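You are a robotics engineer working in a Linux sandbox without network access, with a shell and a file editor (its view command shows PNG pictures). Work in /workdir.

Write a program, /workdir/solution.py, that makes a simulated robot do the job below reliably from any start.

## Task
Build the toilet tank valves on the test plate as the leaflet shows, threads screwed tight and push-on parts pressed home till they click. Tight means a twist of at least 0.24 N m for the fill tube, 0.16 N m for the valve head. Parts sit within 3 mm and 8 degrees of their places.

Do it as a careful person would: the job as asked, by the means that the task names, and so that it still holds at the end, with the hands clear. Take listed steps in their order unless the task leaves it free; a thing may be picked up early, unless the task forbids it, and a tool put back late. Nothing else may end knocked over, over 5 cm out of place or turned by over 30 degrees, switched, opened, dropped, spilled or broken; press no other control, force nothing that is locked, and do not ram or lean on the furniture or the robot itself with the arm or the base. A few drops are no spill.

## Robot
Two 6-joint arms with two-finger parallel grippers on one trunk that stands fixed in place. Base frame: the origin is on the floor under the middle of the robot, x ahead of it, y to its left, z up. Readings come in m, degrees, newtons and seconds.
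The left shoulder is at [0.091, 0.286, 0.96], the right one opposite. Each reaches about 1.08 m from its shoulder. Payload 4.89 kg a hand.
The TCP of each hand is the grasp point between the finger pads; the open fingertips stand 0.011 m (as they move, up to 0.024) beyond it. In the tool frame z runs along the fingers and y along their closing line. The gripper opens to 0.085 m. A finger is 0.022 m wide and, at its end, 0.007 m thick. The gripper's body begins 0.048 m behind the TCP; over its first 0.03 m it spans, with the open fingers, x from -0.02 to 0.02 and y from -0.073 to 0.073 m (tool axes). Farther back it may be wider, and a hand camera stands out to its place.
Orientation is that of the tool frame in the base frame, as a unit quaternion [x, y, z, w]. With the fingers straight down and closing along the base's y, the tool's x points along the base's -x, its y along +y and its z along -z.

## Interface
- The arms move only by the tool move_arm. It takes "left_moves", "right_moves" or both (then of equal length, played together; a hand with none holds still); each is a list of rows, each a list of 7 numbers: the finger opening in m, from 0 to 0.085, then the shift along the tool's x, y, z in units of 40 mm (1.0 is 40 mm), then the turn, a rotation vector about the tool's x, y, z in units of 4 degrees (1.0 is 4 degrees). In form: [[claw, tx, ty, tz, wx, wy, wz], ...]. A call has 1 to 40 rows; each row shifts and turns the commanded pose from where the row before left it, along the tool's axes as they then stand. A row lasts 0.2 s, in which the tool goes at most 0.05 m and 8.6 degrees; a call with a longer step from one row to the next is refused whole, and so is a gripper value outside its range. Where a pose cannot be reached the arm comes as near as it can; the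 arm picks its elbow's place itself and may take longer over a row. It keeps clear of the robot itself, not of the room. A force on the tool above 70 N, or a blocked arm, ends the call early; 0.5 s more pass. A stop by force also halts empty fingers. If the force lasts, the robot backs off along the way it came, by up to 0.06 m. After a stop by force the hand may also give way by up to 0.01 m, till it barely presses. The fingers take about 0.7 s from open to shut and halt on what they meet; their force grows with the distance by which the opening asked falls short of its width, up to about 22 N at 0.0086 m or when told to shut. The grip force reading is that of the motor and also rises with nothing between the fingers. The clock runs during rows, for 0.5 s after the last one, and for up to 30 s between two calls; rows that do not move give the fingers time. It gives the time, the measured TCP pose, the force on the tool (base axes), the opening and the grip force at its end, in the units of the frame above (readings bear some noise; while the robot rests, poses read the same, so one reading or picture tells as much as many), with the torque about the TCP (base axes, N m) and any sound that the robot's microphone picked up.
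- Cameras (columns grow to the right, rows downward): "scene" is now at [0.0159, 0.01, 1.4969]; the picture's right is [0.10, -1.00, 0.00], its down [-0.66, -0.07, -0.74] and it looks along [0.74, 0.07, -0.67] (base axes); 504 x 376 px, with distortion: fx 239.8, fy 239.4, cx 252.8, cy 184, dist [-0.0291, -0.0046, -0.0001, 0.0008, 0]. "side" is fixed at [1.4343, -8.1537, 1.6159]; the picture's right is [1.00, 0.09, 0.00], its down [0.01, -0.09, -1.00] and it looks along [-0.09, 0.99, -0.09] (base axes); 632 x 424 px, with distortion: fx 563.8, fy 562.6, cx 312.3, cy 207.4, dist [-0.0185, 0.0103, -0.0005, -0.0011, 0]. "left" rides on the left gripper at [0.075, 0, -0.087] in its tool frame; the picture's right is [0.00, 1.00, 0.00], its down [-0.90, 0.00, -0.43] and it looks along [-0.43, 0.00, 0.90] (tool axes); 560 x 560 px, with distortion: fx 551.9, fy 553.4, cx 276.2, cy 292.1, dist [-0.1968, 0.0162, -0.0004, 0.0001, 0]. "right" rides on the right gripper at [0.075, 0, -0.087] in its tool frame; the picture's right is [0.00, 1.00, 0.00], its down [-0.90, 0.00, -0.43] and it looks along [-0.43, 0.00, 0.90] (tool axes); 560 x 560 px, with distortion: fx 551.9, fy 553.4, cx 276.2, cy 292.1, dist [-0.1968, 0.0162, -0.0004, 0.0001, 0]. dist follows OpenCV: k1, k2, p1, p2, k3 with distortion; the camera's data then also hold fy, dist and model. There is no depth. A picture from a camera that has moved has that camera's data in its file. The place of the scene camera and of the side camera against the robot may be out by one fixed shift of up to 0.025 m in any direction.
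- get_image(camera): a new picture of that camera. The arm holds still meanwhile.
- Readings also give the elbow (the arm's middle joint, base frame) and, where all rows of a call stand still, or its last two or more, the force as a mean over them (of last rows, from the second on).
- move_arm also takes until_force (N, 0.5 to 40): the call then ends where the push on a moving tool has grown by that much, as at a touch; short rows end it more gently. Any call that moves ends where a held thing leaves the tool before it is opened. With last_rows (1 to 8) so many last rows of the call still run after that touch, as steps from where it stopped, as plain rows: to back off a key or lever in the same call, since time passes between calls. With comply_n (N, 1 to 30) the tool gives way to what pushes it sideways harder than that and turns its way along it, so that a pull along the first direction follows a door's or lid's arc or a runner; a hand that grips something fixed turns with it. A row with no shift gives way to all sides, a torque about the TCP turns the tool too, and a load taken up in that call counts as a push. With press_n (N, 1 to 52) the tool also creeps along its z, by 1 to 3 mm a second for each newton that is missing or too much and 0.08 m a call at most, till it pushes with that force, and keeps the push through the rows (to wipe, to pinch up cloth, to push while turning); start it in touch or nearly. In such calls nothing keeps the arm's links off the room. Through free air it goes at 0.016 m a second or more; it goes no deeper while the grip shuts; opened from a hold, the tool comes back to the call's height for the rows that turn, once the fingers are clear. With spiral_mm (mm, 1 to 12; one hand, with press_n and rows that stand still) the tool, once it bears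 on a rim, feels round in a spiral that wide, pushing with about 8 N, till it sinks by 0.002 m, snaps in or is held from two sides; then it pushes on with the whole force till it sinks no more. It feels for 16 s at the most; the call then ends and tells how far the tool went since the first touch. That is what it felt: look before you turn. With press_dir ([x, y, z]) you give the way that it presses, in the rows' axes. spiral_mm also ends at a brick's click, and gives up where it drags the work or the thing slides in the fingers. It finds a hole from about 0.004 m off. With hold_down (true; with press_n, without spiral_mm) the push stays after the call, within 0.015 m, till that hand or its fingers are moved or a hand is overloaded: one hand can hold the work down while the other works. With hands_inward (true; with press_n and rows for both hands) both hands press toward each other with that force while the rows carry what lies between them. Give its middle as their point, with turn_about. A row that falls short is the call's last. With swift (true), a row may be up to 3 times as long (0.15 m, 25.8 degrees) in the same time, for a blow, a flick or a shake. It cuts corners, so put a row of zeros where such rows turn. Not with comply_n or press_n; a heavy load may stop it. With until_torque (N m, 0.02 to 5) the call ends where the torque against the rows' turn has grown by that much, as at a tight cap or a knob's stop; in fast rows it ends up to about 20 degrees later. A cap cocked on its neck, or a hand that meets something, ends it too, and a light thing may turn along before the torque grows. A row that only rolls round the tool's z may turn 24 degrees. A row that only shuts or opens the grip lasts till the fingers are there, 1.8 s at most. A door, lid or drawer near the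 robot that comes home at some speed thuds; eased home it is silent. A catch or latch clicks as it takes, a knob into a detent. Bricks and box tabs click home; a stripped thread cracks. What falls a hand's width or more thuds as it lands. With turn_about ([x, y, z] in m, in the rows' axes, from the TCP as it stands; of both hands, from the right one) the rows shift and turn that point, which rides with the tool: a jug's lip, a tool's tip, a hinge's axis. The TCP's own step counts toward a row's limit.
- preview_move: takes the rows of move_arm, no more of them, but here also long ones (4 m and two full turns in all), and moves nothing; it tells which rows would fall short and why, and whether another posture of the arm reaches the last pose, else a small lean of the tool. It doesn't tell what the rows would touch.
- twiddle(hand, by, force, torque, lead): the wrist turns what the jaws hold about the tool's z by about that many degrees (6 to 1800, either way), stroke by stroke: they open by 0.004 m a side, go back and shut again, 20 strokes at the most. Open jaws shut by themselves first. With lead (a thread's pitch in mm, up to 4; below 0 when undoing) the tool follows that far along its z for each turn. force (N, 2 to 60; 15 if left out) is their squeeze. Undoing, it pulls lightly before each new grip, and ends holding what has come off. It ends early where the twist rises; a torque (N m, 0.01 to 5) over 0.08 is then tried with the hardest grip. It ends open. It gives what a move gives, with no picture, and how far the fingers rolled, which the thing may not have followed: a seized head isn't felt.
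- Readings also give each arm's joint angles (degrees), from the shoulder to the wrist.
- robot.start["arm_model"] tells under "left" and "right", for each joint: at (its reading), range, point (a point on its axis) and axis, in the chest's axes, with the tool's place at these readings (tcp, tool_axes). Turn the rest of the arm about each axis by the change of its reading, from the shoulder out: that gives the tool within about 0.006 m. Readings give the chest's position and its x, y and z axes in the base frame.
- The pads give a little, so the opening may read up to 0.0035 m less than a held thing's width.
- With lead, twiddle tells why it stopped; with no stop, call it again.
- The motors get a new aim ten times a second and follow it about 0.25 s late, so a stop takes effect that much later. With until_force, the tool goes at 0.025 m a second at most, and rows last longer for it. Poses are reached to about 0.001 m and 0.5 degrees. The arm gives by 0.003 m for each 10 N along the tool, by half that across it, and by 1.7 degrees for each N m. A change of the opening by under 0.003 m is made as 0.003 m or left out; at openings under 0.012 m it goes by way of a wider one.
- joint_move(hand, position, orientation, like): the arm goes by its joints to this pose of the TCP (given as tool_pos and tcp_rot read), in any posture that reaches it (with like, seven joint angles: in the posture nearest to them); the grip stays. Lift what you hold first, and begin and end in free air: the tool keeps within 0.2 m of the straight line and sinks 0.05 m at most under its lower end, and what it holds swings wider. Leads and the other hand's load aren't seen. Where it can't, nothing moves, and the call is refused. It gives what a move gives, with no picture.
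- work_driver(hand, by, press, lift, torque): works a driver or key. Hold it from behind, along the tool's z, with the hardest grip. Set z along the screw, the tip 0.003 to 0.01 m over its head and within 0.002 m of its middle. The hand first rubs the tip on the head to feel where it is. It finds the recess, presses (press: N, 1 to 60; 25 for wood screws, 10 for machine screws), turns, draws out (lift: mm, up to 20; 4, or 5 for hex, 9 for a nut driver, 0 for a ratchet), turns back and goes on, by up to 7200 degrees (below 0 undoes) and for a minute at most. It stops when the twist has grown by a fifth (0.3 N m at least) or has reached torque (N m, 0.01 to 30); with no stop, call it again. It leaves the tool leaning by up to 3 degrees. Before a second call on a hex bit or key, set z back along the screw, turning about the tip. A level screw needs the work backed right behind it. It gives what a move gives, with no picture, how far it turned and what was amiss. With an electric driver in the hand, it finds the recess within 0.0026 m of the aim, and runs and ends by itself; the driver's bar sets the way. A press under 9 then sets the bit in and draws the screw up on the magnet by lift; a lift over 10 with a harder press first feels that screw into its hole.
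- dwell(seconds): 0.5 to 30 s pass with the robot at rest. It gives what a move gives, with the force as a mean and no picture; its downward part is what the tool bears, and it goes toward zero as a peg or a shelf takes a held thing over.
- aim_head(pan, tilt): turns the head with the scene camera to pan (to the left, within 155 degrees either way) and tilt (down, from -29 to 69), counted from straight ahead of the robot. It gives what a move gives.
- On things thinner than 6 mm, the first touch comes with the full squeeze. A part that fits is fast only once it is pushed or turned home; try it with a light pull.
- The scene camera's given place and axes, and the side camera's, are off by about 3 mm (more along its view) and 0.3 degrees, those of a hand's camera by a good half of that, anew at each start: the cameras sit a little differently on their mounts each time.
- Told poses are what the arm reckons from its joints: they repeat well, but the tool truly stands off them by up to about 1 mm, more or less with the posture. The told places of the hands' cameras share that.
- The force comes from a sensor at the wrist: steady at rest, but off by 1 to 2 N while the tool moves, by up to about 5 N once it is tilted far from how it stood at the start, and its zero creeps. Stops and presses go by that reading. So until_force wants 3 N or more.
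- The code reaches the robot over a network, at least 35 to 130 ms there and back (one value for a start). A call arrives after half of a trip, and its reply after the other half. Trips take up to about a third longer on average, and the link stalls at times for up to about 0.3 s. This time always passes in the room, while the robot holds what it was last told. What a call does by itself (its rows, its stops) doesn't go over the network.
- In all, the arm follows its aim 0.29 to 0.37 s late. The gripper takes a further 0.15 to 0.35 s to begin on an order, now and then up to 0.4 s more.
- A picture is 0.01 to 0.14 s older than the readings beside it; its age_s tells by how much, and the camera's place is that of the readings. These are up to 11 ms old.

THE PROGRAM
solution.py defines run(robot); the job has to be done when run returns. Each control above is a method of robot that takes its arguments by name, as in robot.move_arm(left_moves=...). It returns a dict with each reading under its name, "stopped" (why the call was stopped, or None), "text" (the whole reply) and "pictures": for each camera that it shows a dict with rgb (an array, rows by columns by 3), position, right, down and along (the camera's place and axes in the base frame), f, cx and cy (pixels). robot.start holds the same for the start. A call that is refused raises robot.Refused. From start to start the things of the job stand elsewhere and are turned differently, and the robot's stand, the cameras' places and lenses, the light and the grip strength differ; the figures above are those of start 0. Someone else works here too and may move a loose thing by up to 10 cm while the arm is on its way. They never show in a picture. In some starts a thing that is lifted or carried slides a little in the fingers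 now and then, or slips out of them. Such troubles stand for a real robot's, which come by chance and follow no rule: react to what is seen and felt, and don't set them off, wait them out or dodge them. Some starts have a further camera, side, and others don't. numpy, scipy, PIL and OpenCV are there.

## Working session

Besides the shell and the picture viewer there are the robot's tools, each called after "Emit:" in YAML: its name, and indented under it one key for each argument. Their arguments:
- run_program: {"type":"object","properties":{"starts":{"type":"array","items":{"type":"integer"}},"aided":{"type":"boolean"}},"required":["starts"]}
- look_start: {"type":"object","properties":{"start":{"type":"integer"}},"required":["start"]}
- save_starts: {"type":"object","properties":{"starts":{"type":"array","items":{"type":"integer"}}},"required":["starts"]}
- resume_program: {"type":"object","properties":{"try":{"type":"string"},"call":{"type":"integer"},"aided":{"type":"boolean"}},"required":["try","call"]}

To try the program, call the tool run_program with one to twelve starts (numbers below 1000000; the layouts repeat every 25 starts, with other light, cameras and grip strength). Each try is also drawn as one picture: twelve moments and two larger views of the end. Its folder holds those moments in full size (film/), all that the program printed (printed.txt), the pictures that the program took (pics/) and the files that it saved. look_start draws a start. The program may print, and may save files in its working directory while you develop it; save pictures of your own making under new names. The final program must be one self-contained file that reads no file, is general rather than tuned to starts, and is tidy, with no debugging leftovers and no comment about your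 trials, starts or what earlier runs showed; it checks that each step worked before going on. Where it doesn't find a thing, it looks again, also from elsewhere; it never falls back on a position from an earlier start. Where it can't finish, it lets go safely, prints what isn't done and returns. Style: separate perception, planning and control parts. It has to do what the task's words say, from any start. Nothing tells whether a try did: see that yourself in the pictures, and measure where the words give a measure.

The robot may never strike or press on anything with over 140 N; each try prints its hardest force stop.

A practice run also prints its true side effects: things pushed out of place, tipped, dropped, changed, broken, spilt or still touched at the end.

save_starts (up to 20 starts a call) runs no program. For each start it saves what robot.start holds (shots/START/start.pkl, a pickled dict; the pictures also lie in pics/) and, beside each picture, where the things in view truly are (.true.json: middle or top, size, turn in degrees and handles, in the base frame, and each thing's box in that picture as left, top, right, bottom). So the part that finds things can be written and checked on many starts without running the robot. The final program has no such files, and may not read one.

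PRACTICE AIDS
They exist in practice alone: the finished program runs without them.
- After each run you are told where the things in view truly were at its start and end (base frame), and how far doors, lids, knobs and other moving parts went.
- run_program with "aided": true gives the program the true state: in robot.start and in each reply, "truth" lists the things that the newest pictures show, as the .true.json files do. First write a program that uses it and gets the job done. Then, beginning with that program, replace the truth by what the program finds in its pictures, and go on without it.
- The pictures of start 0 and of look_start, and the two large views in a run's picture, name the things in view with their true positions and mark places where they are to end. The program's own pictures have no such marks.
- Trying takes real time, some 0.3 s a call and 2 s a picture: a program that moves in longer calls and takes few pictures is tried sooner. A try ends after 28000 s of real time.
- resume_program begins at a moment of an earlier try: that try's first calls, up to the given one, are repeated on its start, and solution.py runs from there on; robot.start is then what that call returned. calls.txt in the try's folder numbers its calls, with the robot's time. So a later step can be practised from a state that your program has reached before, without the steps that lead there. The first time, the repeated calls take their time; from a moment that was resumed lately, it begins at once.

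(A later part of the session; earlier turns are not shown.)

```bash
cd /workdir && cat src/20_perception.py
```

```text
# ======================================================================================
# Perception
# ======================================================================================

# Ranges of hue (degrees), saturation and brightness; the last says whether the bench's teal is ruled out.
COLOURS = {"red": ((-10, 12), (0.45, 1), (0.10, 1), False),
           "orange": ((16, 50), (0.45, 1), (0.12, 1), False),
           "yellow": ((40, 64), (0.35, 1), (0.12, 1), False),
           "green": ((100, 135), (0.40, 1), (0.06, 1), False),
           "blue": ((208, 232), (0.35, 1), (0.08, 1), False),
           "cream": ((25, 75), (0.10, 0.50), (0.25, 1), False),
           "white": ((-180, 180), (0, 0.22), (0.42, 1), True),
           "grey": ((-180, 180), (0, 0.30), (0.12, 0.90), True),
           "black": ((-180, 180), (0, 1), (0, 0.55), True),
           "not teal": ((-180, 180), (0, 1), (0, 1), True)}
SEEN = 0.42                 # a part counts as seen from this score on


@dataclass
class Sighting:
    pose: Pose
    score: float


class View:
    """A picture of a hand camera, with the fingers masked out.

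    `mount` is the camera's true place in the frame of its told place.
    """

    def __init__(self, picture, tool, opening, mount=None):
        u, _, vt = np.linalg.svd(np.array([picture[key] for key in ("right", "down", "along")], float).T)
        self.told = Frame(np.array(picture["position"], float), u @ vt)
        self.focal = np.array([picture["f"], picture.get("fy", picture["f"])])
        self.centre = np.array([picture["cx"], picture["cy"]])
        self.distortion = np.array(picture.get("dist", np.zeros(5)), float)
        self.rgb = np.asarray(picture["rgb"])
        self.picture, self.tool, self.opening, self.mount = picture, tool, opening, mount
        self.camera = self.told if mount is None else self.told.compose(mount)
        self._reduced, self._tints = {}, {}

    def reduced(self, distance):
        """This view with pixels of about a millimetre at a distance."""
        steps = max(round(2 * np.log2(0.0009 * self.focal[0] / distance)), 0)
        if steps and steps not in self._reduced:
            rgb = cv2.resize(self.rgb, None, fx=0.5 ** (steps / 2), fy=0.5 ** (steps / 2), interpolation=cv2.INTER_AREA)
            (f, fy), (cx, cy) = self.focal * 0.5 ** (steps / 2), (self.centre + 0.5) * 0.5 ** (steps / 2) - 0.5
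            self._reduced[steps] = View(dict(self.picture, rgb=rgb, f=f, fy=fy, cx=cx, cy=cy),
                                        self.tool, self.opening, self.mount)
        return self._reduced.get(steps, self)

    def project(self, points, camera=None):
        """Pixels of points, as complex numbers; far off the picture for what the lens can't show."""
        local = (camera or self.camera).inner(points)
        depth = np.maximum(local[..., 2], 1e-4)
        x, y = local[..., 0] / depth, local[..., 1] / depth
        k1, k2, p1, p2, k3 = self.distortion
        rr = x * x + y * y
        stretch = 1 + rr * (k1 + rr * (k2 + rr * k3))
        u = (x * stretch + 2 * p1 * x * y + p2 * (rr + 2 * x * x)) * self.focal[0] + self.centre[0]
        v = (y * stretch + 2 * p2 * x * y + p1 * (rr + 2 * y * y)) * self.focal[1] + self.centre[1]
        return np.where(rr < 1.2, u + 1j * v, -1e3)

    def read(self, image, pixels):
        """An image's values at the nearest pixels."""
        rows, columns = image.shape[:2]
        return image[np.clip(pixels.imag + 0.5, 0, rows - 1).astype(int),
                     np.clip(pixels.real + 0.5, 0, columns - 1).astype(int)]

    @cached_property
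    def free(self):
        """Where neither the picture's border nor a finger is."""
        mask = np.zeros(self.rgb.shape[:2], np.uint8)
        mask[3:-3, 3:-3] = 1
        end = fingertip(self.opening)
        for sign in (-1, 1):
            for half, out, back in ((0.012, (-0.001, 0.009), (-0.001, 0.04)), (0.009, (0, 0.016), (0.004, 0.04)),
                                    (0.015, (0.004, 0.04), (0.027, 0.05)), (0.020, (0.004, 0.06), (0.04, 0.06))):
                x, y, z = np.meshgrid((-half, half), sign * (self.opening / 2 + np.linspace(*out, 4)),
                                      end - np.linspace(*back, 4))
                pixels = self.project(self.tool.outer(np.stack([x, y, z], -1).reshape(-1, 3)))
                corners = np.array([(p.real, p.imag) for p in pixels if p != -1e3], np.int32)
                if len(corners):
                    cv2.fillConvexPoly(mask, cv2.convexHull(corners), 0)
        return mask.astype(bool)

    def sees(self, points):
        return self.read(self.free, self.project(points))

    @cached_property
    def rays(self):
        """Lines of sight through every third free pixel."""
        pixels = 3.0 * np.argwhere(self.free[::3, ::3])[:, None, ::-1]
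        lens = np.array([[self.focal[0], 0, self.centre[0]], [0, self.focal[1], self.centre[1]], [0, 0, 1]])
        flat = cv2.undistortPoints(pixels, lens, self.distortion)[:, 0]
        return unit(np.pad(flat, ((0, 0), (0, 1)), constant_values=1) @ self.camera.axes.T)

    def ground(self, height):
        """The points at a height that the rays meet."""
        rays = self.rays[self.rays[:, 2] < -0.3]
        return self.camera.origin + rays * (height - self.camera.origin[2]) / rays[:, 2:]

    def tint(self, colour):
        """For each pixel, how well it matches a colour (0 to 1)."""
        if colour not in self._tints:
            rgb = cv2.blur(self.rgb.astype(np.float32), (3, 3)) / 255
            hue, saturation, brightness = cv2.split(cv2.cvtColor(rgb, cv2.COLOR_RGB2HSV))
            hues, saturations, brightnesses, not_teal = COLOURS[colour]
            hue = (hue - np.mean(hues) + 180) % 360 + np.mean(hues) - 180
            match = np.float32(1)
            for image, (low, high), fade in ((hue, hues, 10), (saturation, saturations, 0.15),
                                             (brightness, brightnesses, 0.15)):
                match = match * np.clip(1 + np.minimum(image - low, high - image) / fade, 0, 1)
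            if not_teal:
                teal = (rgb[..., 1] - rgb[..., 0]) / (rgb[..., 1] + 0.06)
                match = match * np.clip((0.17 - teal) / 0.08, 0, 1)
            self._tints[colour] = match * self.free
        return self._tints[colour]

    @cached_property
    def tones(self):
        """The smoothed picture on a nearly logarithmic scale, on which shade does not weaken edges."""
        return np.log(cv2.GaussianBlur(self.rgb.astype(np.float32), (0, 0), 1.0) + 24)

    @cached_property
    def edges(self):
        """For each pixel the direction across the nearest edge, doubled, and up to 1 long."""
        across, down = (cv2.Sobel(self.tones, -1, *order, scale=1 / 8) for order in ((1, 0), (0, 1)))
        cosine, sine, power = (cv2.GaussianBlur(image.sum(-1), (0, 0), 1.3) for image in
                               (across ** 2 - down ** 2, 2 * across * down, across ** 2 + down ** 2))
        return (cosine + 1j * sine) / (power + 0.03 ** 2) * self.free

    def nearest_edges(self, pixels, normals, reach):
        """How far along its normal each pixel lies from the likeliest edge, and how clear that is (0 to 1)."""
        steps = np.arange(-np.ceil(2 * reach) - 3, np.ceil(2 * reach) + 4) / 2
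        spots = pixels[:, None] + normals[:, None] * steps
        tones = sum(cv2.remap(self.tones, (spots + aside * normals[:, None]).real.astype(np.float32),
                              (spots + aside * normals[:, None]).imag.astype(np.float32), cv2.INTER_LINEAR)
                    for aside in (-1.5j, 0, 1.5j)) / 3
        slope = np.linalg.norm(tones[:, 2:] - tones[:, :-2], axis=-1)
        slope = (slope[:, :-2] + 2 * slope[:, 1:-1] + slope[:, 2:]) / 4
        before, here, after, steps = slope[:, :-2], slope[:, 1:-1], slope[:, 2:], steps[3:-3]
        agreement = (self.read(self.edges, spots[:, 3:-3]) * np.conj(normals[:, None]) ** 2).real
        clarity = np.clip(1.5 * agreement, 0, 1) * (here > before) * (here >= after)
        pick = (np.arange(len(pixels)), (clarity * np.sqrt(here) * np.exp(-(steps / reach) ** 2)).argmax(1))
        bend = np.minimum(before[pick] + after[pick] - 2 * here[pick], -1e-9)
        return steps[pick[1]] + np.clip((before[pick] - after[pick]) / (4 * bend), -0.5, 0.5), clarity[pick]


@lru_cache(maxsize=None)
def cross_section(solid):
    """The inside of a solid, by height and radius in tenths of a millimetre."""
    image = np.zeros((int(solid.height * 1e4) + 5, int(solid.radius * 1e4) + 5), np.uint8)
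    cv2.fillPoly(image, [np.round(solid.corners * 1e4).astype(np.int32) + (0, 2)], 1)
    return cv2.erode(image, np.ones((5, 5), np.uint8)).astype(bool)


def hidden(solid, points, eye):
    """Which points the solid hides from an eye, all in a frame at its base with z along its axis."""
    rays = unit(eye - points)
    span = np.minimum(2.1 * solid.radius / np.maximum(np.hypot(rays[:, 0], rays[:, 1]), 1e-6),
                      solid.height / np.maximum(abs(rays[:, 2]), 1e-6))
    middle = np.maximum(((solid.height / 2 * UP - points) * rays).sum(-1) - span, 0)
    way = points[:, None] + rays[:, None] * (middle[:, None] + span[:, None] * np.linspace(0, 1.42, 40) ** 2)[..., None]
    image = cross_section(solid)
    rows = np.clip(way[..., 2] * 1e4 + 2.5, 0, image.shape[0] - 1).astype(int)
    columns = np.minimum(np.hypot(way[..., 0], way[..., 1]) * 1e4 + 0.5, image.shape[1] - 1).astype(int)
    return image[rows, columns].any(1)


def outline(solid, out, up):
    """The edges that an eye at (out, 0, up) sees on a solid: points, their tangents, and points of its skin."""
    points, tangents, skin = [], [], []
    circles = list(zip(solid.corners, np.roll(solid.normals, 1, 0), solid.normals))
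    for (r, h), first, second in circles + [(mark, None, None) for mark in solid.marks]:
        spokes = level(np.linspace(0, 360, int(r / 0.0004), endpoint=False))
        sight = np.stack([out * spokes[:, 0] - r, np.full(len(spokes), up - h)], -1)
        if first is None:
            shown = sight[:, 0] > 0.2 * out
        else:
            bend = first[0] * second[1] - first[1] * second[0]
            shown = (bend > 0) & (((sight @ first > 0) != (sight @ second > 0)) | (sight @ first > 0) & (bend > 0.9))
        points.append(r * spokes[shown] + h * UP)
        tangents.append(np.cross(UP, spokes[shown]))
    for (r, h), side, (outward, upward) in zip(solid.corners, solid.sides, solid.normals):
        length = np.linalg.norm(side)
        rings = np.array([r, h]) + side * ((np.arange(int(length / 0.003)) + 0.5) / max(int(length / 0.003), 1))[:, None]
        grazing = (outward * r - upward * (up - h)) / max(outward * out, 1e-9)
        if outward > 0 and abs(grazing) < 1:
            for spoke in level(np.degrees(np.arccos(grazing)) * np.array([-1, 1])):
                points.append(rings[:, :1] * spoke + rings[:, 1:] * UP)
                tangents.append(np.tile((side[0] * spoke + side[1] * UP) / length, (len(rings), 1)))
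        for radius, height in rings[len(rings) % 3 // 2::3] if outward >= 0 else ():
            spokes = level(np.linspace(0, 360, 1 + int(radius / 0.001), endpoint=False))
            facing = outward * (out * spokes[:, 0] - radius) + upward * (up - height)
            skin.append(radius * spokes[facing > 0.3 * np.hypot(out, up - height)] + height * UP)
    points, tangents, skin = (np.concatenate(rows) for rows in (points, tangents, skin))
    eye = np.array([out, 0.0, up])
    shown = ~hidden(solid, points, eye)
    return points[shown], tangents[shown], skin[~hidden(solid, skin, eye)]


def facing_axes(axes, towards):
    """Frames' axes with z along the given ones and x pointing as nearly as can be in a direction."""
    y = unit(np.cross(axes, towards + (1e-7, 2e-7, 0)))
    return np.stack([np.cross(y, axes), y, axes], -1)


def seen_outline(view, solid, pose, camera=None):
    """The outline of a solid at a pose in a view, in the base frame."""
    eye = (camera or view.camera).origin
    frame = Frame(pose.base, facing_axes(pose.axis, eye - pose.base))
    points, tangents, skin = outline(solid, *frame.inner(eye)[::2])
    return frame.outer(points), tangents @ frame.axes.T, frame.outer(skin)


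def align(scene, spread, reaches=(0.003, 0.002, 0.001, 0.0006, 0.0006), cover=()):
    """Fits outlines to pictures; gives the best parameters and the share of the outlines that then lie on edges.

    scene(parameters) lists (view, camera, solid, pose). The parameters start at 0 and are expected within
    `spread` of it. Edges are sought within `reaches`, a step each. `cover` lists (solid, pose) in the way.
    """
    spread = np.asarray(spread, float)
    values, support = np.zeros(len(spread)), 0.0
    for reach in reaches:
        nudged = [scene(values + 1e-3 * spread * (np.arange(len(spread)) == i)) for i in range(len(spread))]
        slopes, misses, weights, hits = [], [], [], []
        for k, (view, camera, solid, pose) in enumerate(scene(values)):
            points, tangents, _ = seen_outline(view, solid, pose, camera)
            pixels = view.project(points, camera)
            shown = view.read(view.free, pixels) & ~covered(points, camera.origin, cover)
            if shown.sum() < 6:
                continue
            points, pixels = points[shown], pixels[shown]
            along = view.project(points + 1e-4 * tangents[shown], camera) - pixels
            normals = 1j * along / np.maximum(abs(along), 1e-9)
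            scale = view.focal[0] / np.linalg.norm(pose.at(solid.height / 2) - camera.origin)
            miss, clarity = view.nearest_edges(pixels, normals, max(reach * scale, 1.5))
            moved = []
            for _, other_camera, _, other in (items[k] for items in nudged):
                shifted = other.base + (points - pose.base) @ turn_between(pose.axis, other.axis).T
                moved.append(((view.project(shifted, other_camera) - pixels) * np.conj(normals)).real / 1e-3)
            slopes.append(np.array(moved).T / scale)
            misses.append(miss / scale)
            weights.append(clarity)
            hits.append(clarity * (abs(miss) < max(0.0006 * scale, 1.3)))
        if not slopes:
            return values, 0.0
        slopes, misses, weights = (np.concatenate(rows) for rows in (slopes, misses, weights))
        support, step = float(np.concatenate(hits).mean()), np.zeros(len(spread))
        for tolerance in (reach, reach / 2, reach / 3, reach / 3):
            trust = weights / (1 + ((misses - slopes @ step) / tolerance) ** 2) / 0.0012 ** 2
            step = np.linalg.solve(slopes.T @ (slopes * trust[:, None]) + np.eye(len(spread)),
                                   slopes.T @ (trust * misses) - values / spread)
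        values = values + step * spread
    return values, support


def covered(points, eye, cover):
    """Which points lie behind any of the (solid, pose) in `cover`."""
    behind = np.zeros(len(points), bool)
    for solid, pose in cover:
        frame = Frame(pose.base, facing_axes(pose.axis, eye - pose.base))
        behind |= hidden(solid, frame.inner(points), frame.inner(eye))
    return behind


@lru_cache(maxsize=None)
def template(solid, angle, distance):
    """The outline of a solid from a rounded angle off its axis (tens of degrees) and distance (log scale)."""
    angle, distance = np.radians(np.clip(10 * angle, 3, 177)), np.exp(distance / 2)
    return outline(solid, distance * np.sin(angle), solid.height / 2 + distance * np.cos(angle))


def rate(view, solid, colour, middles, axes, edge_count, skin_count):
    """Rough scores for many poses of a solid at once, from that many points of its edges and of its skin."""
    def some(rows, count):
        return rows[((np.arange(count) + 0.5) * len(rows) / count).astype(int)]

    sights = view.camera.origin - middles
    frames, distances = facing_axes(axes, sights), np.linalg.norm(sights, axis=1)
    angles = np.degrees(np.arccos(np.clip((sights * axes).sum(1) / distances, -1, 1)))
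    keys = np.round(angles / 10) + 1j * np.round(2 * np.log(distances))
    scores = np.ones(len(middles))
    for key in np.unique(keys):
        points, tangents, skin = template(solid, key.real, key.imag)
        like = keys == key

        def pixels(local):
            return view.project(middles[like, None] + (local - solid.height / 2 * UP) @ frames[like].swapaxes(1, 2))

        if edge_count:
            at = pixels(some(points, edge_count))
            along = pixels(some(points + 1e-4 * tangents, edge_count)) - at
            scores[like] *= -(view.read(view.edges, at) * np.conj(along) / (along + 1e-12)).real.mean(1)
        if colour is not None and len(skin):
            scores[like] *= view.read(view.tint(colour), pixels(some(skin, skin_count))).mean(1)
    return scores


def likeliest(view, solid, colour, middles, axes, count):
    """The best few of many poses, each well apart from the others; the field is narrowed in rounds."""
    for edge_count, skin_count, keep in ((0, 3, 1.0), (8, 3, 3000), (60, 20, 3000)):
        scores = np.concatenate([rate(view, solid, colour, middles[i:i + 50000], axes[i:i + 50000], edge_count,
                                      skin_count) for i in range(0, len(middles) + 1, 50000)])
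        order = np.argsort(-scores)[:keep] if edge_count else np.flatnonzero(scores > 0.4)
        middles, axes, scores = middles[order], axes[order], scores[order]
    found = []
    while len(found) < count and len(scores) and scores[0] > 0.12:
        found.append(Sighting(Pose(middles[0] - solid.height / 2 * axes[0], axes[0]), scores[0]))
        apart = (np.linalg.norm(middles - middles[0], axis=1) > 0.012) | (axes @ axes[0] < 0.9)
        middles, axes, scores = middles[apart], axes[apart], scores[apart]
    return found


def stance(solid, way):
    """How high a solid's middle is over what it rests on, and the ways its axis may then point."""
    if way != "lying":
        return solid.height / 2, np.array([UP if way == "upright" else -UP])
    droops = np.radians(np.arange(-8, 8, 0.25))
    heights = ((solid.corners - (0, solid.height / 2)) @ [np.cos(droops), np.sin(droops)]).max(0)
    droop = droops[heights.argmin()]
    return heights.min(), level(np.arange(0.0, 360, 4)) * np.cos(droop) - UP * np.sin(droop)


def refine(part, pose, views, cover=(), slack=0.001):
    """A resting part's pose, fitted to views, with its score; `slack` is how far it may be off its level."""
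    middle, lying = pose.at(part.height / 2), abs(pose.axis[2]) < 0.7

    def posed(values):
        axis = rotation(values[3] * UP + values[4] * np.cross(UP, pose.axis)) @ pose.axis if lying else pose.axis
        return Pose(middle + values[:3] - part.height / 2 * axis, axis)

    spread = (0.005, 0.005, max(slack, 0.003), 0.1, 0.05) if lying else (0.005, 0.005, slack)
    values, support = align(lambda values: [(view, view.camera, part.solid, posed(values)) for view in views],
                            spread, cover=cover)
    return Sighting(posed(values), support * coloured(part, posed(values), views, cover))


def coloured(part, pose, views, cover=()):
    """The share of a part's skin that has its colour in views; small if little of it is in sight."""
    matches, total = [], 0
    for view in views:
        skin = seen_outline(view, part.solid, pose)[2]
        shown = skin[view.sees(skin) & ~covered(skin, view.camera.origin, cover)]
        matches.append(view.read(view.tint(part.colour), view.project(shown)))
        total = max(total, len(skin))
    matches = np.concatenate(matches)
    return min(matches.sum() / max(0.8 * len(matches), 0.4 * total, 1), 1.0)


def sightings(part, view, floor, way, inside, count=2):
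    """The likeliest poses of a part that rests at a level in a way; `inside` tells which places may be."""
    height, axes = stance(part.solid, way)
    view_from = (view.camera.origin[2] - floor - height) / max(-view.camera.axes[2, 2], 0.5)
    small = view.reduced(view_from)
    middles = small.ground(floor + height)
    middles = middles[inside(middles)]
    if way == "lying" and part.height > 2 * part.radius:
        middles = middles[small.read(small.tint(part.colour), small.project(middles)) > 0.5]
    rough = likeliest(small, part.solid, part.colour, np.repeat(middles, len(axes), 0),
                      np.tile(axes, (len(middles), 1)), count)
    return [refine(part, sighting.pose, [view]) for sighting in rough]


def find_plate(view):
    """The plate's frame and its score: first its big round seat, at any height, then the other stations."""
    seat, best = STATION_SOLID["flush"], (None, 0.0)
    rough = []
    for depth in 0.18 * 1.08 ** np.arange(18):
        small = view.reduced(depth)
        middles = small.ground(view.camera.origin[2] - depth)
        rough += likeliest(small, seat, None, middles, np.tile(UP, (len(middles), 1)), 2)
    for sighting in sorted(rough, key=lambda sighting: -sighting.score)[:5]:
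        values, _ = align(lambda values: [(view, view.camera, seat, Pose(sighting.pose.base + values))], [0.02] * 3)
        centre, headings = sighting.pose.base + values, np.arange(0.0, 360, 1.5)
        scores = sum(rate(view.reduced(0.25), solid, None,
                          centre + solid.height / 2 * UP + level(headings + 90) * (STATION_Y[name] - STATION_Y["flush"]),
                          np.tile(UP, (len(headings), 1)), 50, 0) for name, solid in STATION_SOLID.items())
        heading = headings[scores.argmax()]
        plate = fixture(centre - STATION_Y["flush"] * level(heading + 90), heading)
        values, _ = align(lambda values: stations_in([view], moved_plate(plate, values)), [0.01] * 3 + [0.05])
        plate = moved_plate(plate, values)
        supports = sorted(align(lambda _: [item], [1e-6], (0.001,))[1] for item in stations_in([view], plate))
        best = max(best, (plate, supports[1]), key=lambda choice: choice[1])
    return best


def moved_plate(plate, values):
    return Frame(plate.origin + values[:3], rotation(values[3] * UP) @ plate.axes)


def stations_in(views, plate, mount=None):
    return [(view, view.camera if mount is None else view.told.compose(mount), solid, World(plate).station(name))
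            for view in views for name, solid in STATION_SOLID.items()]


def calibrate(views, plate):
    """From one camera's views of the bare plate: the plate's frame, that camera's mount, and how well they fit."""
    def mount(values):
        return Frame(values[4:7], rotation(values[7:]))

    values, support = align(lambda values: stations_in(views, moved_plate(plate, values), mount(values)),
                            [0.005] * 3 + [0.03] + [0.002] * 3 + [0.004] * 3,
                            (0.006, 0.004, 0.003, 0.002, 0.001, 0.0006, 0.0006))
    return moved_plate(plate, values), mount(values), support
```

```bash
cd /workdir && cat src/30_planning.py
```

```text
# ======================================================================================
# Planning
# ======================================================================================

ROW_SHIFT, ROW_TURN = 0.036, 7.5
TIGHT_GAP = 0.0035          # least room around the hand at a grasp
TRAVEL_GAP = 0.022          # room to keep while it travels


def tool_axes(heading, tilt):
    """Fingers down, closing across the heading, tilted towards it; the camera trails behind."""
    heading, tilt = np.broadcast_arrays(np.asarray(heading, float), np.radians(tilt))
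    z = level(heading) * np.sin(tilt)[..., None] - UP * np.cos(tilt)[..., None]
    y = level(heading + 90)
    return np.stack([np.cross(y, z), y, z], -1)


class Kinematics:
    """One arm in closed form, elbow up. The left arm is worked out as a mirrored right one."""
    LEAST_BEND = 11.0
    WRIST_RANGE = 171.0

    def __init__(self, start, side):
        model = start["arm_model"][side]
        joints, axes = np.array(model["point"]), np.array(model["axis"])
        self.mirror = np.diag([1.0, -1.0 if side == "left" else 1.0, 1.0])
        self.base = self.mirror @ (joints[0] + start["chest position"])

        def apart(a, b, axis):
            return float(np.linalg.norm(np.cross(b - a, axis)))

        self.upper = apart(joints[1], joints[3], axes[1])
        self.fore = apart(joints[3], joints[4], axes[1])
        self.offset = abs((joints[5] - joints[0]) @ axes[1])
        self.wrist = abs((joints[6] - joints[5]) @ axes[5])
        self.hand = abs((model["tcp"] - joints[5]) @ axes[6])
        self.span = np.sqrt(self.upper ** 2 + self.fore ** 2
                            + 2 * self.upper * self.fore * np.cos(np.radians(self.LEAST_BEND)))

    @property
    def shoulder(self):
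        return self.mirror @ self.base

    def _wrist(self, origin, axes):
        axes = self.mirror @ axes @ self.mirror
        centre = origin @ self.mirror - self.base - self.hand * axes[..., 2]
        distance = np.maximum(np.hypot(centre[..., 0], centre[..., 1]), self.offset)
        swing = heading_of(centre) - np.degrees(np.arcsin(self.offset / distance))
        link = unit(np.cross(axes[..., 2], level(swing + 90)))
        root = centre - self.wrist * link
        return axes, swing, link, (root * level(swing)).sum(-1), root[..., 2]

    def joints(self, origin, axes):
        """Swing, shoulder, elbow, wrist pitch, wrist yaw and roll for tool poses, and which are usable."""
        axes, swing, link, out, up = self._wrist(origin, axes)
        cosine = (out ** 2 + up ** 2 - self.upper ** 2 - self.fore ** 2) / (2 * self.upper * self.fore)
        elbow = np.arccos(np.clip(cosine, -1, 1))
        shoulder = np.arctan2(out, up) - np.arctan2(self.fore * np.sin(elbow),
                                                    self.upper + self.fore * np.cos(elbow))
        pitch = np.arctan2(-link[..., 2], (link * level(swing)).sum(-1))
        yaw = np.arccos(np.clip(-(axes[..., 2] * level(swing + 90)).sum(-1), -1, 1))
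        roll = np.arctan2((axes[..., 1] * link).sum(-1), -(axes[..., 0] * link).sum(-1))
        q = np.concatenate([swing[..., None], np.degrees(np.stack([shoulder, elbow, pitch, yaw, roll], -1))], -1)
        usable = ((q[..., 2] > self.LEAST_BEND - 0.5) & (q[..., 2] < 140) & (abs(q[..., 3]) < 88)
                  & (abs(q[..., 4] - 90) < 62) & (abs(q[..., 5]) < self.WRIST_RANGE))
        return q, usable

    def _chain(self, q):
        out, across = level(q[..., 0]), level(q[..., 0] + 90)
        shoulder, elbow, pitch = (np.radians(q[..., i, None]) for i in (1, 2, 3))
        bend = self.base + self.upper * (out * np.sin(shoulder) + UP * np.cos(shoulder))
        end = bend + self.fore * (out * np.sin(shoulder + elbow) + UP * np.cos(shoulder + elbow))
        return bend, end, across, out * np.cos(pitch) - UP * np.sin(pitch)

    def tool(self, q):
        """The tool's origins and axes for joint angles."""
        _, end, across, link = self._chain(q)
        yaw, roll = np.radians(q[..., 4, None]), np.radians(q[..., 5, None])
        z = np.cross(across, link) * np.sin(yaw) - across * np.cos(yaw)
        x = np.cross(link, z) * np.sin(roll) - link * np.cos(roll)
        origin = end + self.offset * across + self.wrist * link + self.hand * z
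        return origin @ self.mirror, self.mirror @ np.stack([x, np.cross(z, x), z], -1) @ self.mirror

    def spheres(self, q):
        """Centres and radii of spheres that cover the forearm and the wrist."""
        bend, end, across, link = self._chain(q)
        centres = [bend + (end - bend) * share for share in np.linspace(0, 1, 9)]
        centres += [end + across * by for by in (-0.02, 0.045, 0.09)]
        centres += [end + across * self.offset + link * by for by in (-0.02, 0.02, 0.06)]
        return np.stack(centres, -2) @ self.mirror, np.array([0.064] + [0.046] * (len(centres) - 1))

    def within_reach(self, tool):
        """The tool pose, drawn in towards the shoulder as far as it has to be."""
        for _ in range(3):
            _, swing, _, out, up = self._wrist(tool.origin, tool.axes)
            excess = out - np.sqrt(max((self.span - 0.001) ** 2 - up ** 2, 0.01))
            if excess <= 0:
                break
            tool = tool.shifted(-excess * level(swing) @ self.mirror)
        return tool


def hand_spheres(opening):
    """Rows of x, y, z, radius (tool frame) for the finger ends, and for the rest of the hand."""
    inner, end = opening / 2, fingertip(opening)
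    knee = -0.072 - 0.014 * (opening / WIDEST) ** 2
    fingers, body = [], [(0.080, 0, -0.0955, 0.021), (0.055, 0, -0.110, 0.009)]
    for y in (-1, 1):
        fingers += [(x, y * (inner + 0.0035), end - 0.004, 0.004) for x in (-0.0075, 0, 0.0075)]
        for x in (-1, 1):
            fingers += [(x * 0.005, y * (inner + 0.0068), end - back, 0.0068) for back in (0.012, 0.023, 0.034)]
            body += [(x * 0.005, y * (inner + out), end - 0.046, 0.0095) for out in (0.010, 0.023)]
            body += [(x * 0.011, y * (inner + 0.021) / 2, (end - 0.121) / 2, 0.007),
                     (x * 0.010, y * 0.010, -0.058, 0.011), (-0.043, y * 0.008, -0.0985 + x * 0.009, 0.015)]
        body += [(0, y * ((1 - share) * (inner + 0.025) + share * 0.063),
                  (1 - share) * (end - 0.048) + share * knee, 0.009) for share in (0.33, 0.67, 1)]
        body.append((0, y * 0.022, -0.080, 0.021))
    body += [(*(0.028 * level(heading)[:2]), -0.107, 0.011) for heading in np.arange(0.0, 360, 40)]
    body += [(0, 0, -back, 0.041) for back in (0.135, 0.16, 0.185, 0.21, 0.24, 0.27)]
    return np.array(fingers), np.array(body)


def part_spheres(part, pose):
    """Rows of x, y, z, radius that outline a part."""
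    ring = level(np.arange(0.0, 360, 45)) @ turn_between(UP, pose.axis).T
    points = [pose.at(height) + radius * ring for radius, low, high in part.solid.sections
              for height in np.linspace(low, high, 2 + int((high - low) / 0.025))]
    return np.pad(np.concatenate(points), ((0, 0), (0, 1)), constant_values=0.002)


def prism(centre, top, radius=0.0, half=(0.0, 0.0), along=(1.0, 0.0)):
    """An obstacle that stands on the floor: a rectangle, widened by a radius, up to a height."""
    return (centre[0], centre[1], along[0], along[1], half[0], half[1], radius, top)


def solid_prisms(solid, pose):
    if abs(pose.axis[2]) > 0.9:
        return [prism(pose.at(high), max(pose.at(low)[2], pose.at(high)[2]), radius) for radius, low, high in solid.sections]
    return [prism(pose.at((low + high) / 2), max(pose.at(low)[2], pose.at(high)[2]) + radius,
                  half=((high - low) / 2, radius), along=unit(pose.axis[:2])) for radius, low, high in solid.sections]


def obstacles(world):
    """All that a hand may hit, as lists of prisms by name."""
    def box(frame, at, half):
        centre = frame.outer(at)
        return prism(centre, centre[2], half=half, along=frame.axes[:2, 0])

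    found = {"bench": [box(world.plate, [np.mean(BENCH_X), 0, -PLATE_HEIGHT], (np.ptp(BENCH_X) / 2, 1.5))],
             "wall": [box(world.plate, [0, WALL_Y + 0.5, 1.0], (2.0, 0.5))],
             "plate": [box(world.plate, [0, 0, 0], PLATE_HALF),
                       box(world.plate, [0, 0, 0.005 - PLATE_HEIGHT], FLANGE_HALF)]}
    for name, solid in STATION_SOLID.items():
        found[name] = solid_prisms(solid, world.station(name))
    if world.rack is not None:
        found["rack"] = [box(world.rack, [0, 0, RACK_HEIGHT], RACK_HALF)]
        for y in PEG_Y:
            found["rack"] += solid_prisms(PEG, Pose(world.rack.outer([0, y, RACK_HEIGHT])))
    if world.leaflet is not None:
        slope = LEAFLET_SIZE[1] * np.array([np.sin(np.radians(LEAFLET_LEAN)), 0, np.cos(np.radians(LEAFLET_LEAN))])
        found["leaflet"] = [box(world.leaflet, [share * slope[0] + 0.1, 0, (share + 0.2) * slope[2]],
                                (0.1, LEAFLET_SIZE[0] / 2)) for share in np.arange(0, 0.9, 0.2)]
    if not world.surveyed:
        found["unknown"] = [box(world.plate, [np.mean(BENCH_X), 0, 0.13], (np.ptp(BENCH_X) / 2, 1.5)),
                            box(world.plate, [0.4, 0, 0.25], (0.25, 1.5))]
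    for part, pose in world.poses.items():
        found[part.name] = solid_prisms(part.solid, pose)
    return found


def prism_table(named, without=()):
    return np.array([row for name, rows in named.items() if name not in without for row in rows])


def gaps(centres, radii, table):
    """The least distance between each set of spheres (last but one axis) and the prisms."""
    least = np.full(centres.shape[:-1], np.inf)
    for x, y, cos, sin, half_x, half_y, radius, top in table:
        dx, dy = centres[..., 0] - x, centres[..., 1] - y
        beside = np.hypot(np.maximum(abs(dx * cos + dy * sin) - half_x, 0),
                          np.maximum(abs(dy * cos - dx * sin) - half_y, 0)) - radius
        least = np.minimum(least, np.hypot(np.maximum(beside, 0), np.maximum(centres[..., 2] - top, 0)))
    return (least - radii).min(-1)


@dataclass(frozen=True)
class Grasp:
    """The point of a part's axis at this height lies at x across the pads, depth from their end."""
    tilt: float
    height: float
    across: float
    depth: float
    cost: float

    def hold(self, part):
        """The part's pose in the tool's frame."""
        axis = UP @ tool_axes(0, self.tilt)
        return Pose(np.array([self.across, 0, fingertip(part.width) - self.depth]) - self.height * axis, axis)


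def grasps(part, sunk=0.0, lying=False):
    """Ways to take a part by its sides whose lowest `sunk` must stay free."""
    if part.band[0] > 0.02:
        tilts = np.arange(-110, 111, 10) if lying else (0, 5, -5, *range(10, 61, 10), *range(-10, -61, -10), 45, -45)
        return [Grasp(tilt, height, 0.0, 0.006 if lying else 0.012, abs(tilt) / 60 + (height == part.band[0]) * 0.1)
                for tilt in tilts for height in part.band]
    found = []
    for tilt in (0, 4, -4, 8, -8, 13, -13, 20, -20, 27, -27, -35, -42, -50):
        across = 0.006 * np.clip(tilt / 20, -1, 1)
        height = max(sunk + 0.0015 + (PAD_HALF - abs(across)) * np.sin(np.radians(abs(tilt))), part.band[0])
        if part.band[1] - height > 0.0034:
            found.append(Grasp(tilt, height, across, 0.0, abs(tilt) / 30))
    return found


def open_width(part):
    return min(part.width + 0.016, WIDEST)


def tool_for(hold, pose, near):
    """The tool pose that puts a held part at a pose, with its axes as close to `near` as can be."""
    axes = turn_between(near @ hold.axis, pose.axis) @ near
    return Frame(pose.base - axes @ hold.base, axes)


@dataclass
class Transfer:
    """One carry: which hand takes the part how, where it goes, and the tool's axes at both ends."""
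    side: str
    grasp: Grasp
    take_axes: np.ndarray
    put_axes: np.ndarray
    goal: Pose
    final: bool
    cost: float


class Planner:
    """Chooses grasps, viewpoints and paths that the arms reach and that touch nothing."""
    HEADINGS = np.arange(0.0, 360, 6)

    def __init__(self, start):
        self.arms = {side: Kinematics(start, side) for side in SIDES}
        self.world = None

    def room(self, side, origins, axes, opening, beside=(), load=None):
        """Joint angles of tool poses and the room around the arm; negative where it can't go.

        The finger ends may come close to the obstacles named in `beside`.
        """
        arm = self.arms[side]
        q, usable = arm.joints(origins, axes)
        room = np.where(usable, 1.0, -1.0)
        if self.world is not None and usable.any():
            named = obstacles(self.world)
            fingers, body = hand_spheres(opening)
            if load is not None:
                fingers = np.concatenate([fingers, load])

            def placed(spheres):
                return origins[usable][:, None] + spheres[:, :3] @ axes[usable].swapaxes(-1, -2)

            room[usable] = np.minimum.reduce([gaps(placed(fingers), fingers[:, 3], prism_table(named, beside)),
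                                              gaps(placed(body), body[:, 3], prism_table(named)),
                                              gaps(*arm.spheres(q[usable]), prism_table(named))])
        return q, room

    def supports(self, part):
        """What the fingers come close to when they fit a part."""
        return ("plate", part.station, part.name,
                *(other.name for other in self.world.fitted if other.station == part.station))

    def handlings(self, side, part, pose, holds, rise, beside):
        """For each hold, the least cost of having the part at a pose and `rise` above, and the tool's axes."""
        arm = self.arms[side]
        spin = turn_between(UP, pose.axis) @ rotation(np.radians(self.HEADINGS)[:, None] * UP)
        axes = np.array([spin @ turn_between(tool_axes(0, 0) @ hold.axis, UP) @ tool_axes(0, 0) for hold in holds])
        origins = pose.base - np.einsum("ghij,gj->ghi", axes, np.array([hold.base for hold in holds]))
        opening = open_width(part)
        q, room = self.room(side, origins, axes, opening, ("bench", *beside))
        q_high, usable = arm.joints(origins + rise * UP, axes)
        corners = np.array([(x, y * (opening / 2 + 0.007), fingertip(part.width))
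                            for x in (-PAD_HALF, PAD_HALF) for y in (-1, 1)])
        usable &= origins[..., 2] + (axes[..., 2, :] @ corners.T).min(-1) > self.world.bench_z + 0.001
        cost = (3 * np.clip(1 - room / 0.016, 0, 1) ** 2 + 0.8 * np.clip(1 - q_high[..., 2] / 28, 0, 1)
                + 0.15 * abs(q[..., 5]) / 180 + np.clip((abs(q[..., 5]) - 155) / 30, 0, 1))
        if not pose.upright:
            cost += 6 * abs(axes[..., 2, 1])
        cost[~usable | (room < TIGHT_GAP)] = np.inf
        best = cost.argmin(1)
        return cost.min(1), axes[np.arange(len(holds)), best]

    def takes(self, side, part, pose, holds):
        return self.handlings(side, part, pose, holds, 0.025, (part.name,))

    def fits(self, side, part, holds):
        return self.handlings(side, part, self.world.place_of(part), holds, part.entry - part.home + 0.008,
                              self.supports(part))

    def _cheapest(self, options, takes, puts, goal, final):
        best = None
        for side in SIDES:
            cost = takes[side][0] + puts[side][0] + [grasp.cost for grasp in options]
            i = int(cost.argmin())
            if best is None or cost[i] < best.cost:
                best = Transfer(side, options[i], takes[side][1][i], puts[side][1][i], goal, final, cost[i])
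        return best

    def transfer(self, part):
        """The next carry of a part: to its place if one grasp does that well, else to a handier spot."""
        pose = self.world.poses[part]
        options = grasps(part, part.sunk, not pose.upright)
        holds = [grasp.hold(part) for grasp in options]
        fits = {side: self.fits(side, part, holds) for side in SIDES}

        def direct(start):
            takes = {side: self.takes(side, part, start, holds) for side in SIDES}
            return self._cheapest(options, takes, fits, self.world.place_of(part), True)

        best = direct(pose)
        if best.cost > 2.5:
            loose = grasps(part, 0.0, not pose.upright)
            loose_holds = [grasp.hold(part) for grasp in loose]
            takes = {side: self.takes(side, part, pose, loose_holds) for side in SIDES}
            for spot in self.free_spots(part, pose):
                puts = {side: self.takes(side, part, spot, loose_holds) for side in SIDES}
                relay = self._cheapest(loose, takes, puts, spot, False)
                relay.cost = 0.5 * relay.cost + 1.5 + direct(spot).cost
                if relay.cost < best.cost:
                    best = relay
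        if not np.isfinite(best.cost):
            raise Trouble("no hand has room to take it")
        return best

    def free_spots(self, part, pose, count=8):
        """Roomy places on the bench, in easy reach, where a part can be put down as it stands or lies."""
        world = self.world
        x, y = np.meshgrid(np.arange(BENCH_X[0] + 0.07, 0.0, 0.02), np.arange(-0.40, 0.50, 0.02))
        spots = world.plate.outer(np.stack([x.ravel(), y.ravel(), np.full(x.size, -PLATE_HEIGHT)], -1))
        table = prism_table(obstacles(world), ("bench", part.name))
        far = np.sort([np.linalg.norm((spots - arm.shoulder)[:, :2], axis=1) for arm in self.arms.values()], 0)
        awkward = np.maximum(far[0] - 0.8, 0) + 0.3 * np.maximum(far[1] - 0.85, 0)
        if pose.upright:
            choices = [Pose(spot) for spot in spots]
        else:
            droop = np.radians(2) if part is FILL_TUBE else 0.0
            lines = [level(heading) * np.cos(droop) - UP * np.sin(droop) for heading in np.arange(0.0, 360, 45)]
            choices = [Pose(spot + UP * part.radius - level(heading_of(line)) * part.height / 2, line)
                       for line in lines for spot in spots]
            awkward = np.tile(awkward, len(lines))
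        points = np.array([[choice.at(height) for height in np.linspace(0, part.height, 5)] for choice in choices])
        points[..., 2] = world.bench_z
        room = np.minimum(gaps(points, part.radius, table), world.plate.inner(points)[..., 0].min(1) - BENCH_X[0])
        score = np.where(room > 0.02, np.minimum(room, 0.06) - 0.3 * awkward, -np.inf)
        taken = []
        for i in np.argsort(-score)[:np.isfinite(score).sum()]:
            if all(np.linalg.norm(choices[i].base - other.base) > 0.07 for other in taken):
                taken.append(choices[i])
            if len(taken) == (count if pose.upright else 2 * count):
                break
        return taken

    def _climb(self, side, tool, height):
        steps = int(np.ceil(max(height - tool.origin[2], 0) / 0.02))
        return [tool] + [self.arms[side].within_reach(tool.shifted(UP * (height - tool.origin[2]) * i / steps))
                         for i in range(1, steps + 1)]

    def _swing(self, side, start, goal):
        arm = self.arms[side]
        first, last = (arm.joints(tool.origin, tool.axes)[0] for tool in (start, goal))
        count = 2
        while True:
            origins, axes = arm.tool(np.linspace(first, last, count))
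            turns = Rotation.from_matrix(axes[:-1].swapaxes(1, 2) @ axes[1:]).magnitude()
            excess = max(np.linalg.norm(np.diff(origins, axis=0), axis=1).max() / ROW_SHIFT,
                         np.degrees(turns.max()) / ROW_TURN)
            if excess <= 1:
                return [start] + [Frame(*pose) for pose in zip(origins[1:-1], axes[1:-1])] + [goal]
            count = max(count + 1, int(count * excess * 0.8))

    def path(self, side, start, goal, opening, load=None):
        """Tool poses from start to goal: up, across by the joints, and down, as low as there is room."""
        def room(tools):
            origins, axes = np.array([tool.origin for tool in tools]), np.array([tool.axes for tool in tools])
            return self.room(side, origins, axes, opening, load=load)[1]

        ends = room([start, goal])
        best, best_shortfall = None, np.inf
        low = min(start.origin[2], goal.origin[2])
        for height in (low, *np.arange(low + 0.04, 1.30, 0.04)):
            up, down = self._climb(side, start, height), self._climb(side, goal, height)
            across = self._swing(side, up[-1], down[-1])
            shortfall = max(TRAVEL_GAP - room(across[1:] if ends[0] < -0.5 else across).min(),
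                            *(5 * (min(TIGHT_GAP, end - 0.001) - room(leg).min()) for leg, end in zip((up, down), ends)))
            if shortfall < best_shortfall:
                best, best_shortfall = up[1:] + across[1:] + down[-2::-1], shortfall
            if shortfall <= 0:
                break
        if best_shortfall > TRAVEL_GAP - TIGHT_GAP:
            raise Trouble("no free way for the %s hand" % side)
        return best

    def viewpoints(self, side, target, distance, pitch=25.0, ignore=()):
        """Costs, tool poses and lines of sight for looking at a point from about that far and that obliquely."""
        headings, pitches, distances = (grid.ravel() for grid in np.meshgrid(
            np.arange(0.0, 360, 12), np.arange(5.0, 56, 10), distance * np.array([0.85, 1.0, 1.2, 1.45])))
        sights = tool_axes(headings, pitches)[..., 2]
        axes = tool_axes(headings, pitches - CAMERA_PITCH + 4)
        origins = target - distances[:, None] * sights - axes @ CAMERA_AT
        q, room = self.room(side, origins, axes, WIDEST)
        cost = (abs(pitches - pitch) / 25 + 3 * abs(np.log(distances / distance)) + abs(q[:, 5]) / 150
                + 0.5 * np.clip(1 - q[:, 2] / 35, 0, 1))
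        if self.world is not None:
            rays = target - sights[:, None] * np.linspace(0.04, 0.25, 15)[:, None]
            clear = gaps(rays, 0.0, prism_table(obstacles(self.world), ("bench", "unknown", *ignore)))
            cost += 3 * np.clip(1 - clear / 0.03, 0, 1)
        cost[room < TRAVEL_GAP] = np.inf
        return cost, origins, axes, sights

    def viewpoint(self, target, distance, pitch=25.0, sides=SIDES, busy=None, unlike=(), ignore=()):
        """The hand and tool pose for a look; the `busy` hand is preferred, and sights `unlike` some."""
        choices = []
        for side in sides:
            cost, origins, axes, sights = self.viewpoints(side, target, distance, pitch, ignore)
            cost += 0.8 * (side != busy) + np.linalg.norm(target - self.arms[side].shoulder)
            for sight in unlike:
                cost += 4 * np.clip(1 - np.linalg.norm(sights - sight, axis=1) / 0.6, 0, 1)
            i = int(cost.argmin())
            choices.append((cost[i], side, Frame(origins[i], axes[i])))
        cost, side, tool = min(choices, key=lambda choice: choice[0])
        if not np.isfinite(cost):
            raise Trouble("no hand can look there")
        return side, tool

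    def resting(self, side):
        """Where a hand waits, high and out of the other's way."""
        arm = self.arms[side]
        swing = 2.0 if side == "left" else -15.0
        return Frame(*arm.tool(np.array([swing, -14.0, 102.0, 0.0, 90.0, 0.0])))

    def screwing(self, part, pose):
        """The hand and the most upright tool pose that reach a part on its thread from above."""
        grip = pose.at(part.band[1] - 0.005 if part.band[0] > 0.02 else part.band[0] + 0.002)
        for lean in np.arange(0.0, 12.1, 0.5):
            for side in sorted(SIDES, key=lambda side: np.linalg.norm(grip - self.arms[side].shoulder)):
                arm = self.arms[side]
                axes = tool_axes(heading_of(grip - arm.shoulder), lean)
                tool = Frame(grip - axes[:, 2] * fingertip(part.width), axes)
                if arm.joints(tool.origin + 0.003 * UP, axes)[1]:
                    return side, tool
        raise Trouble("no hand reaches it from above")
```

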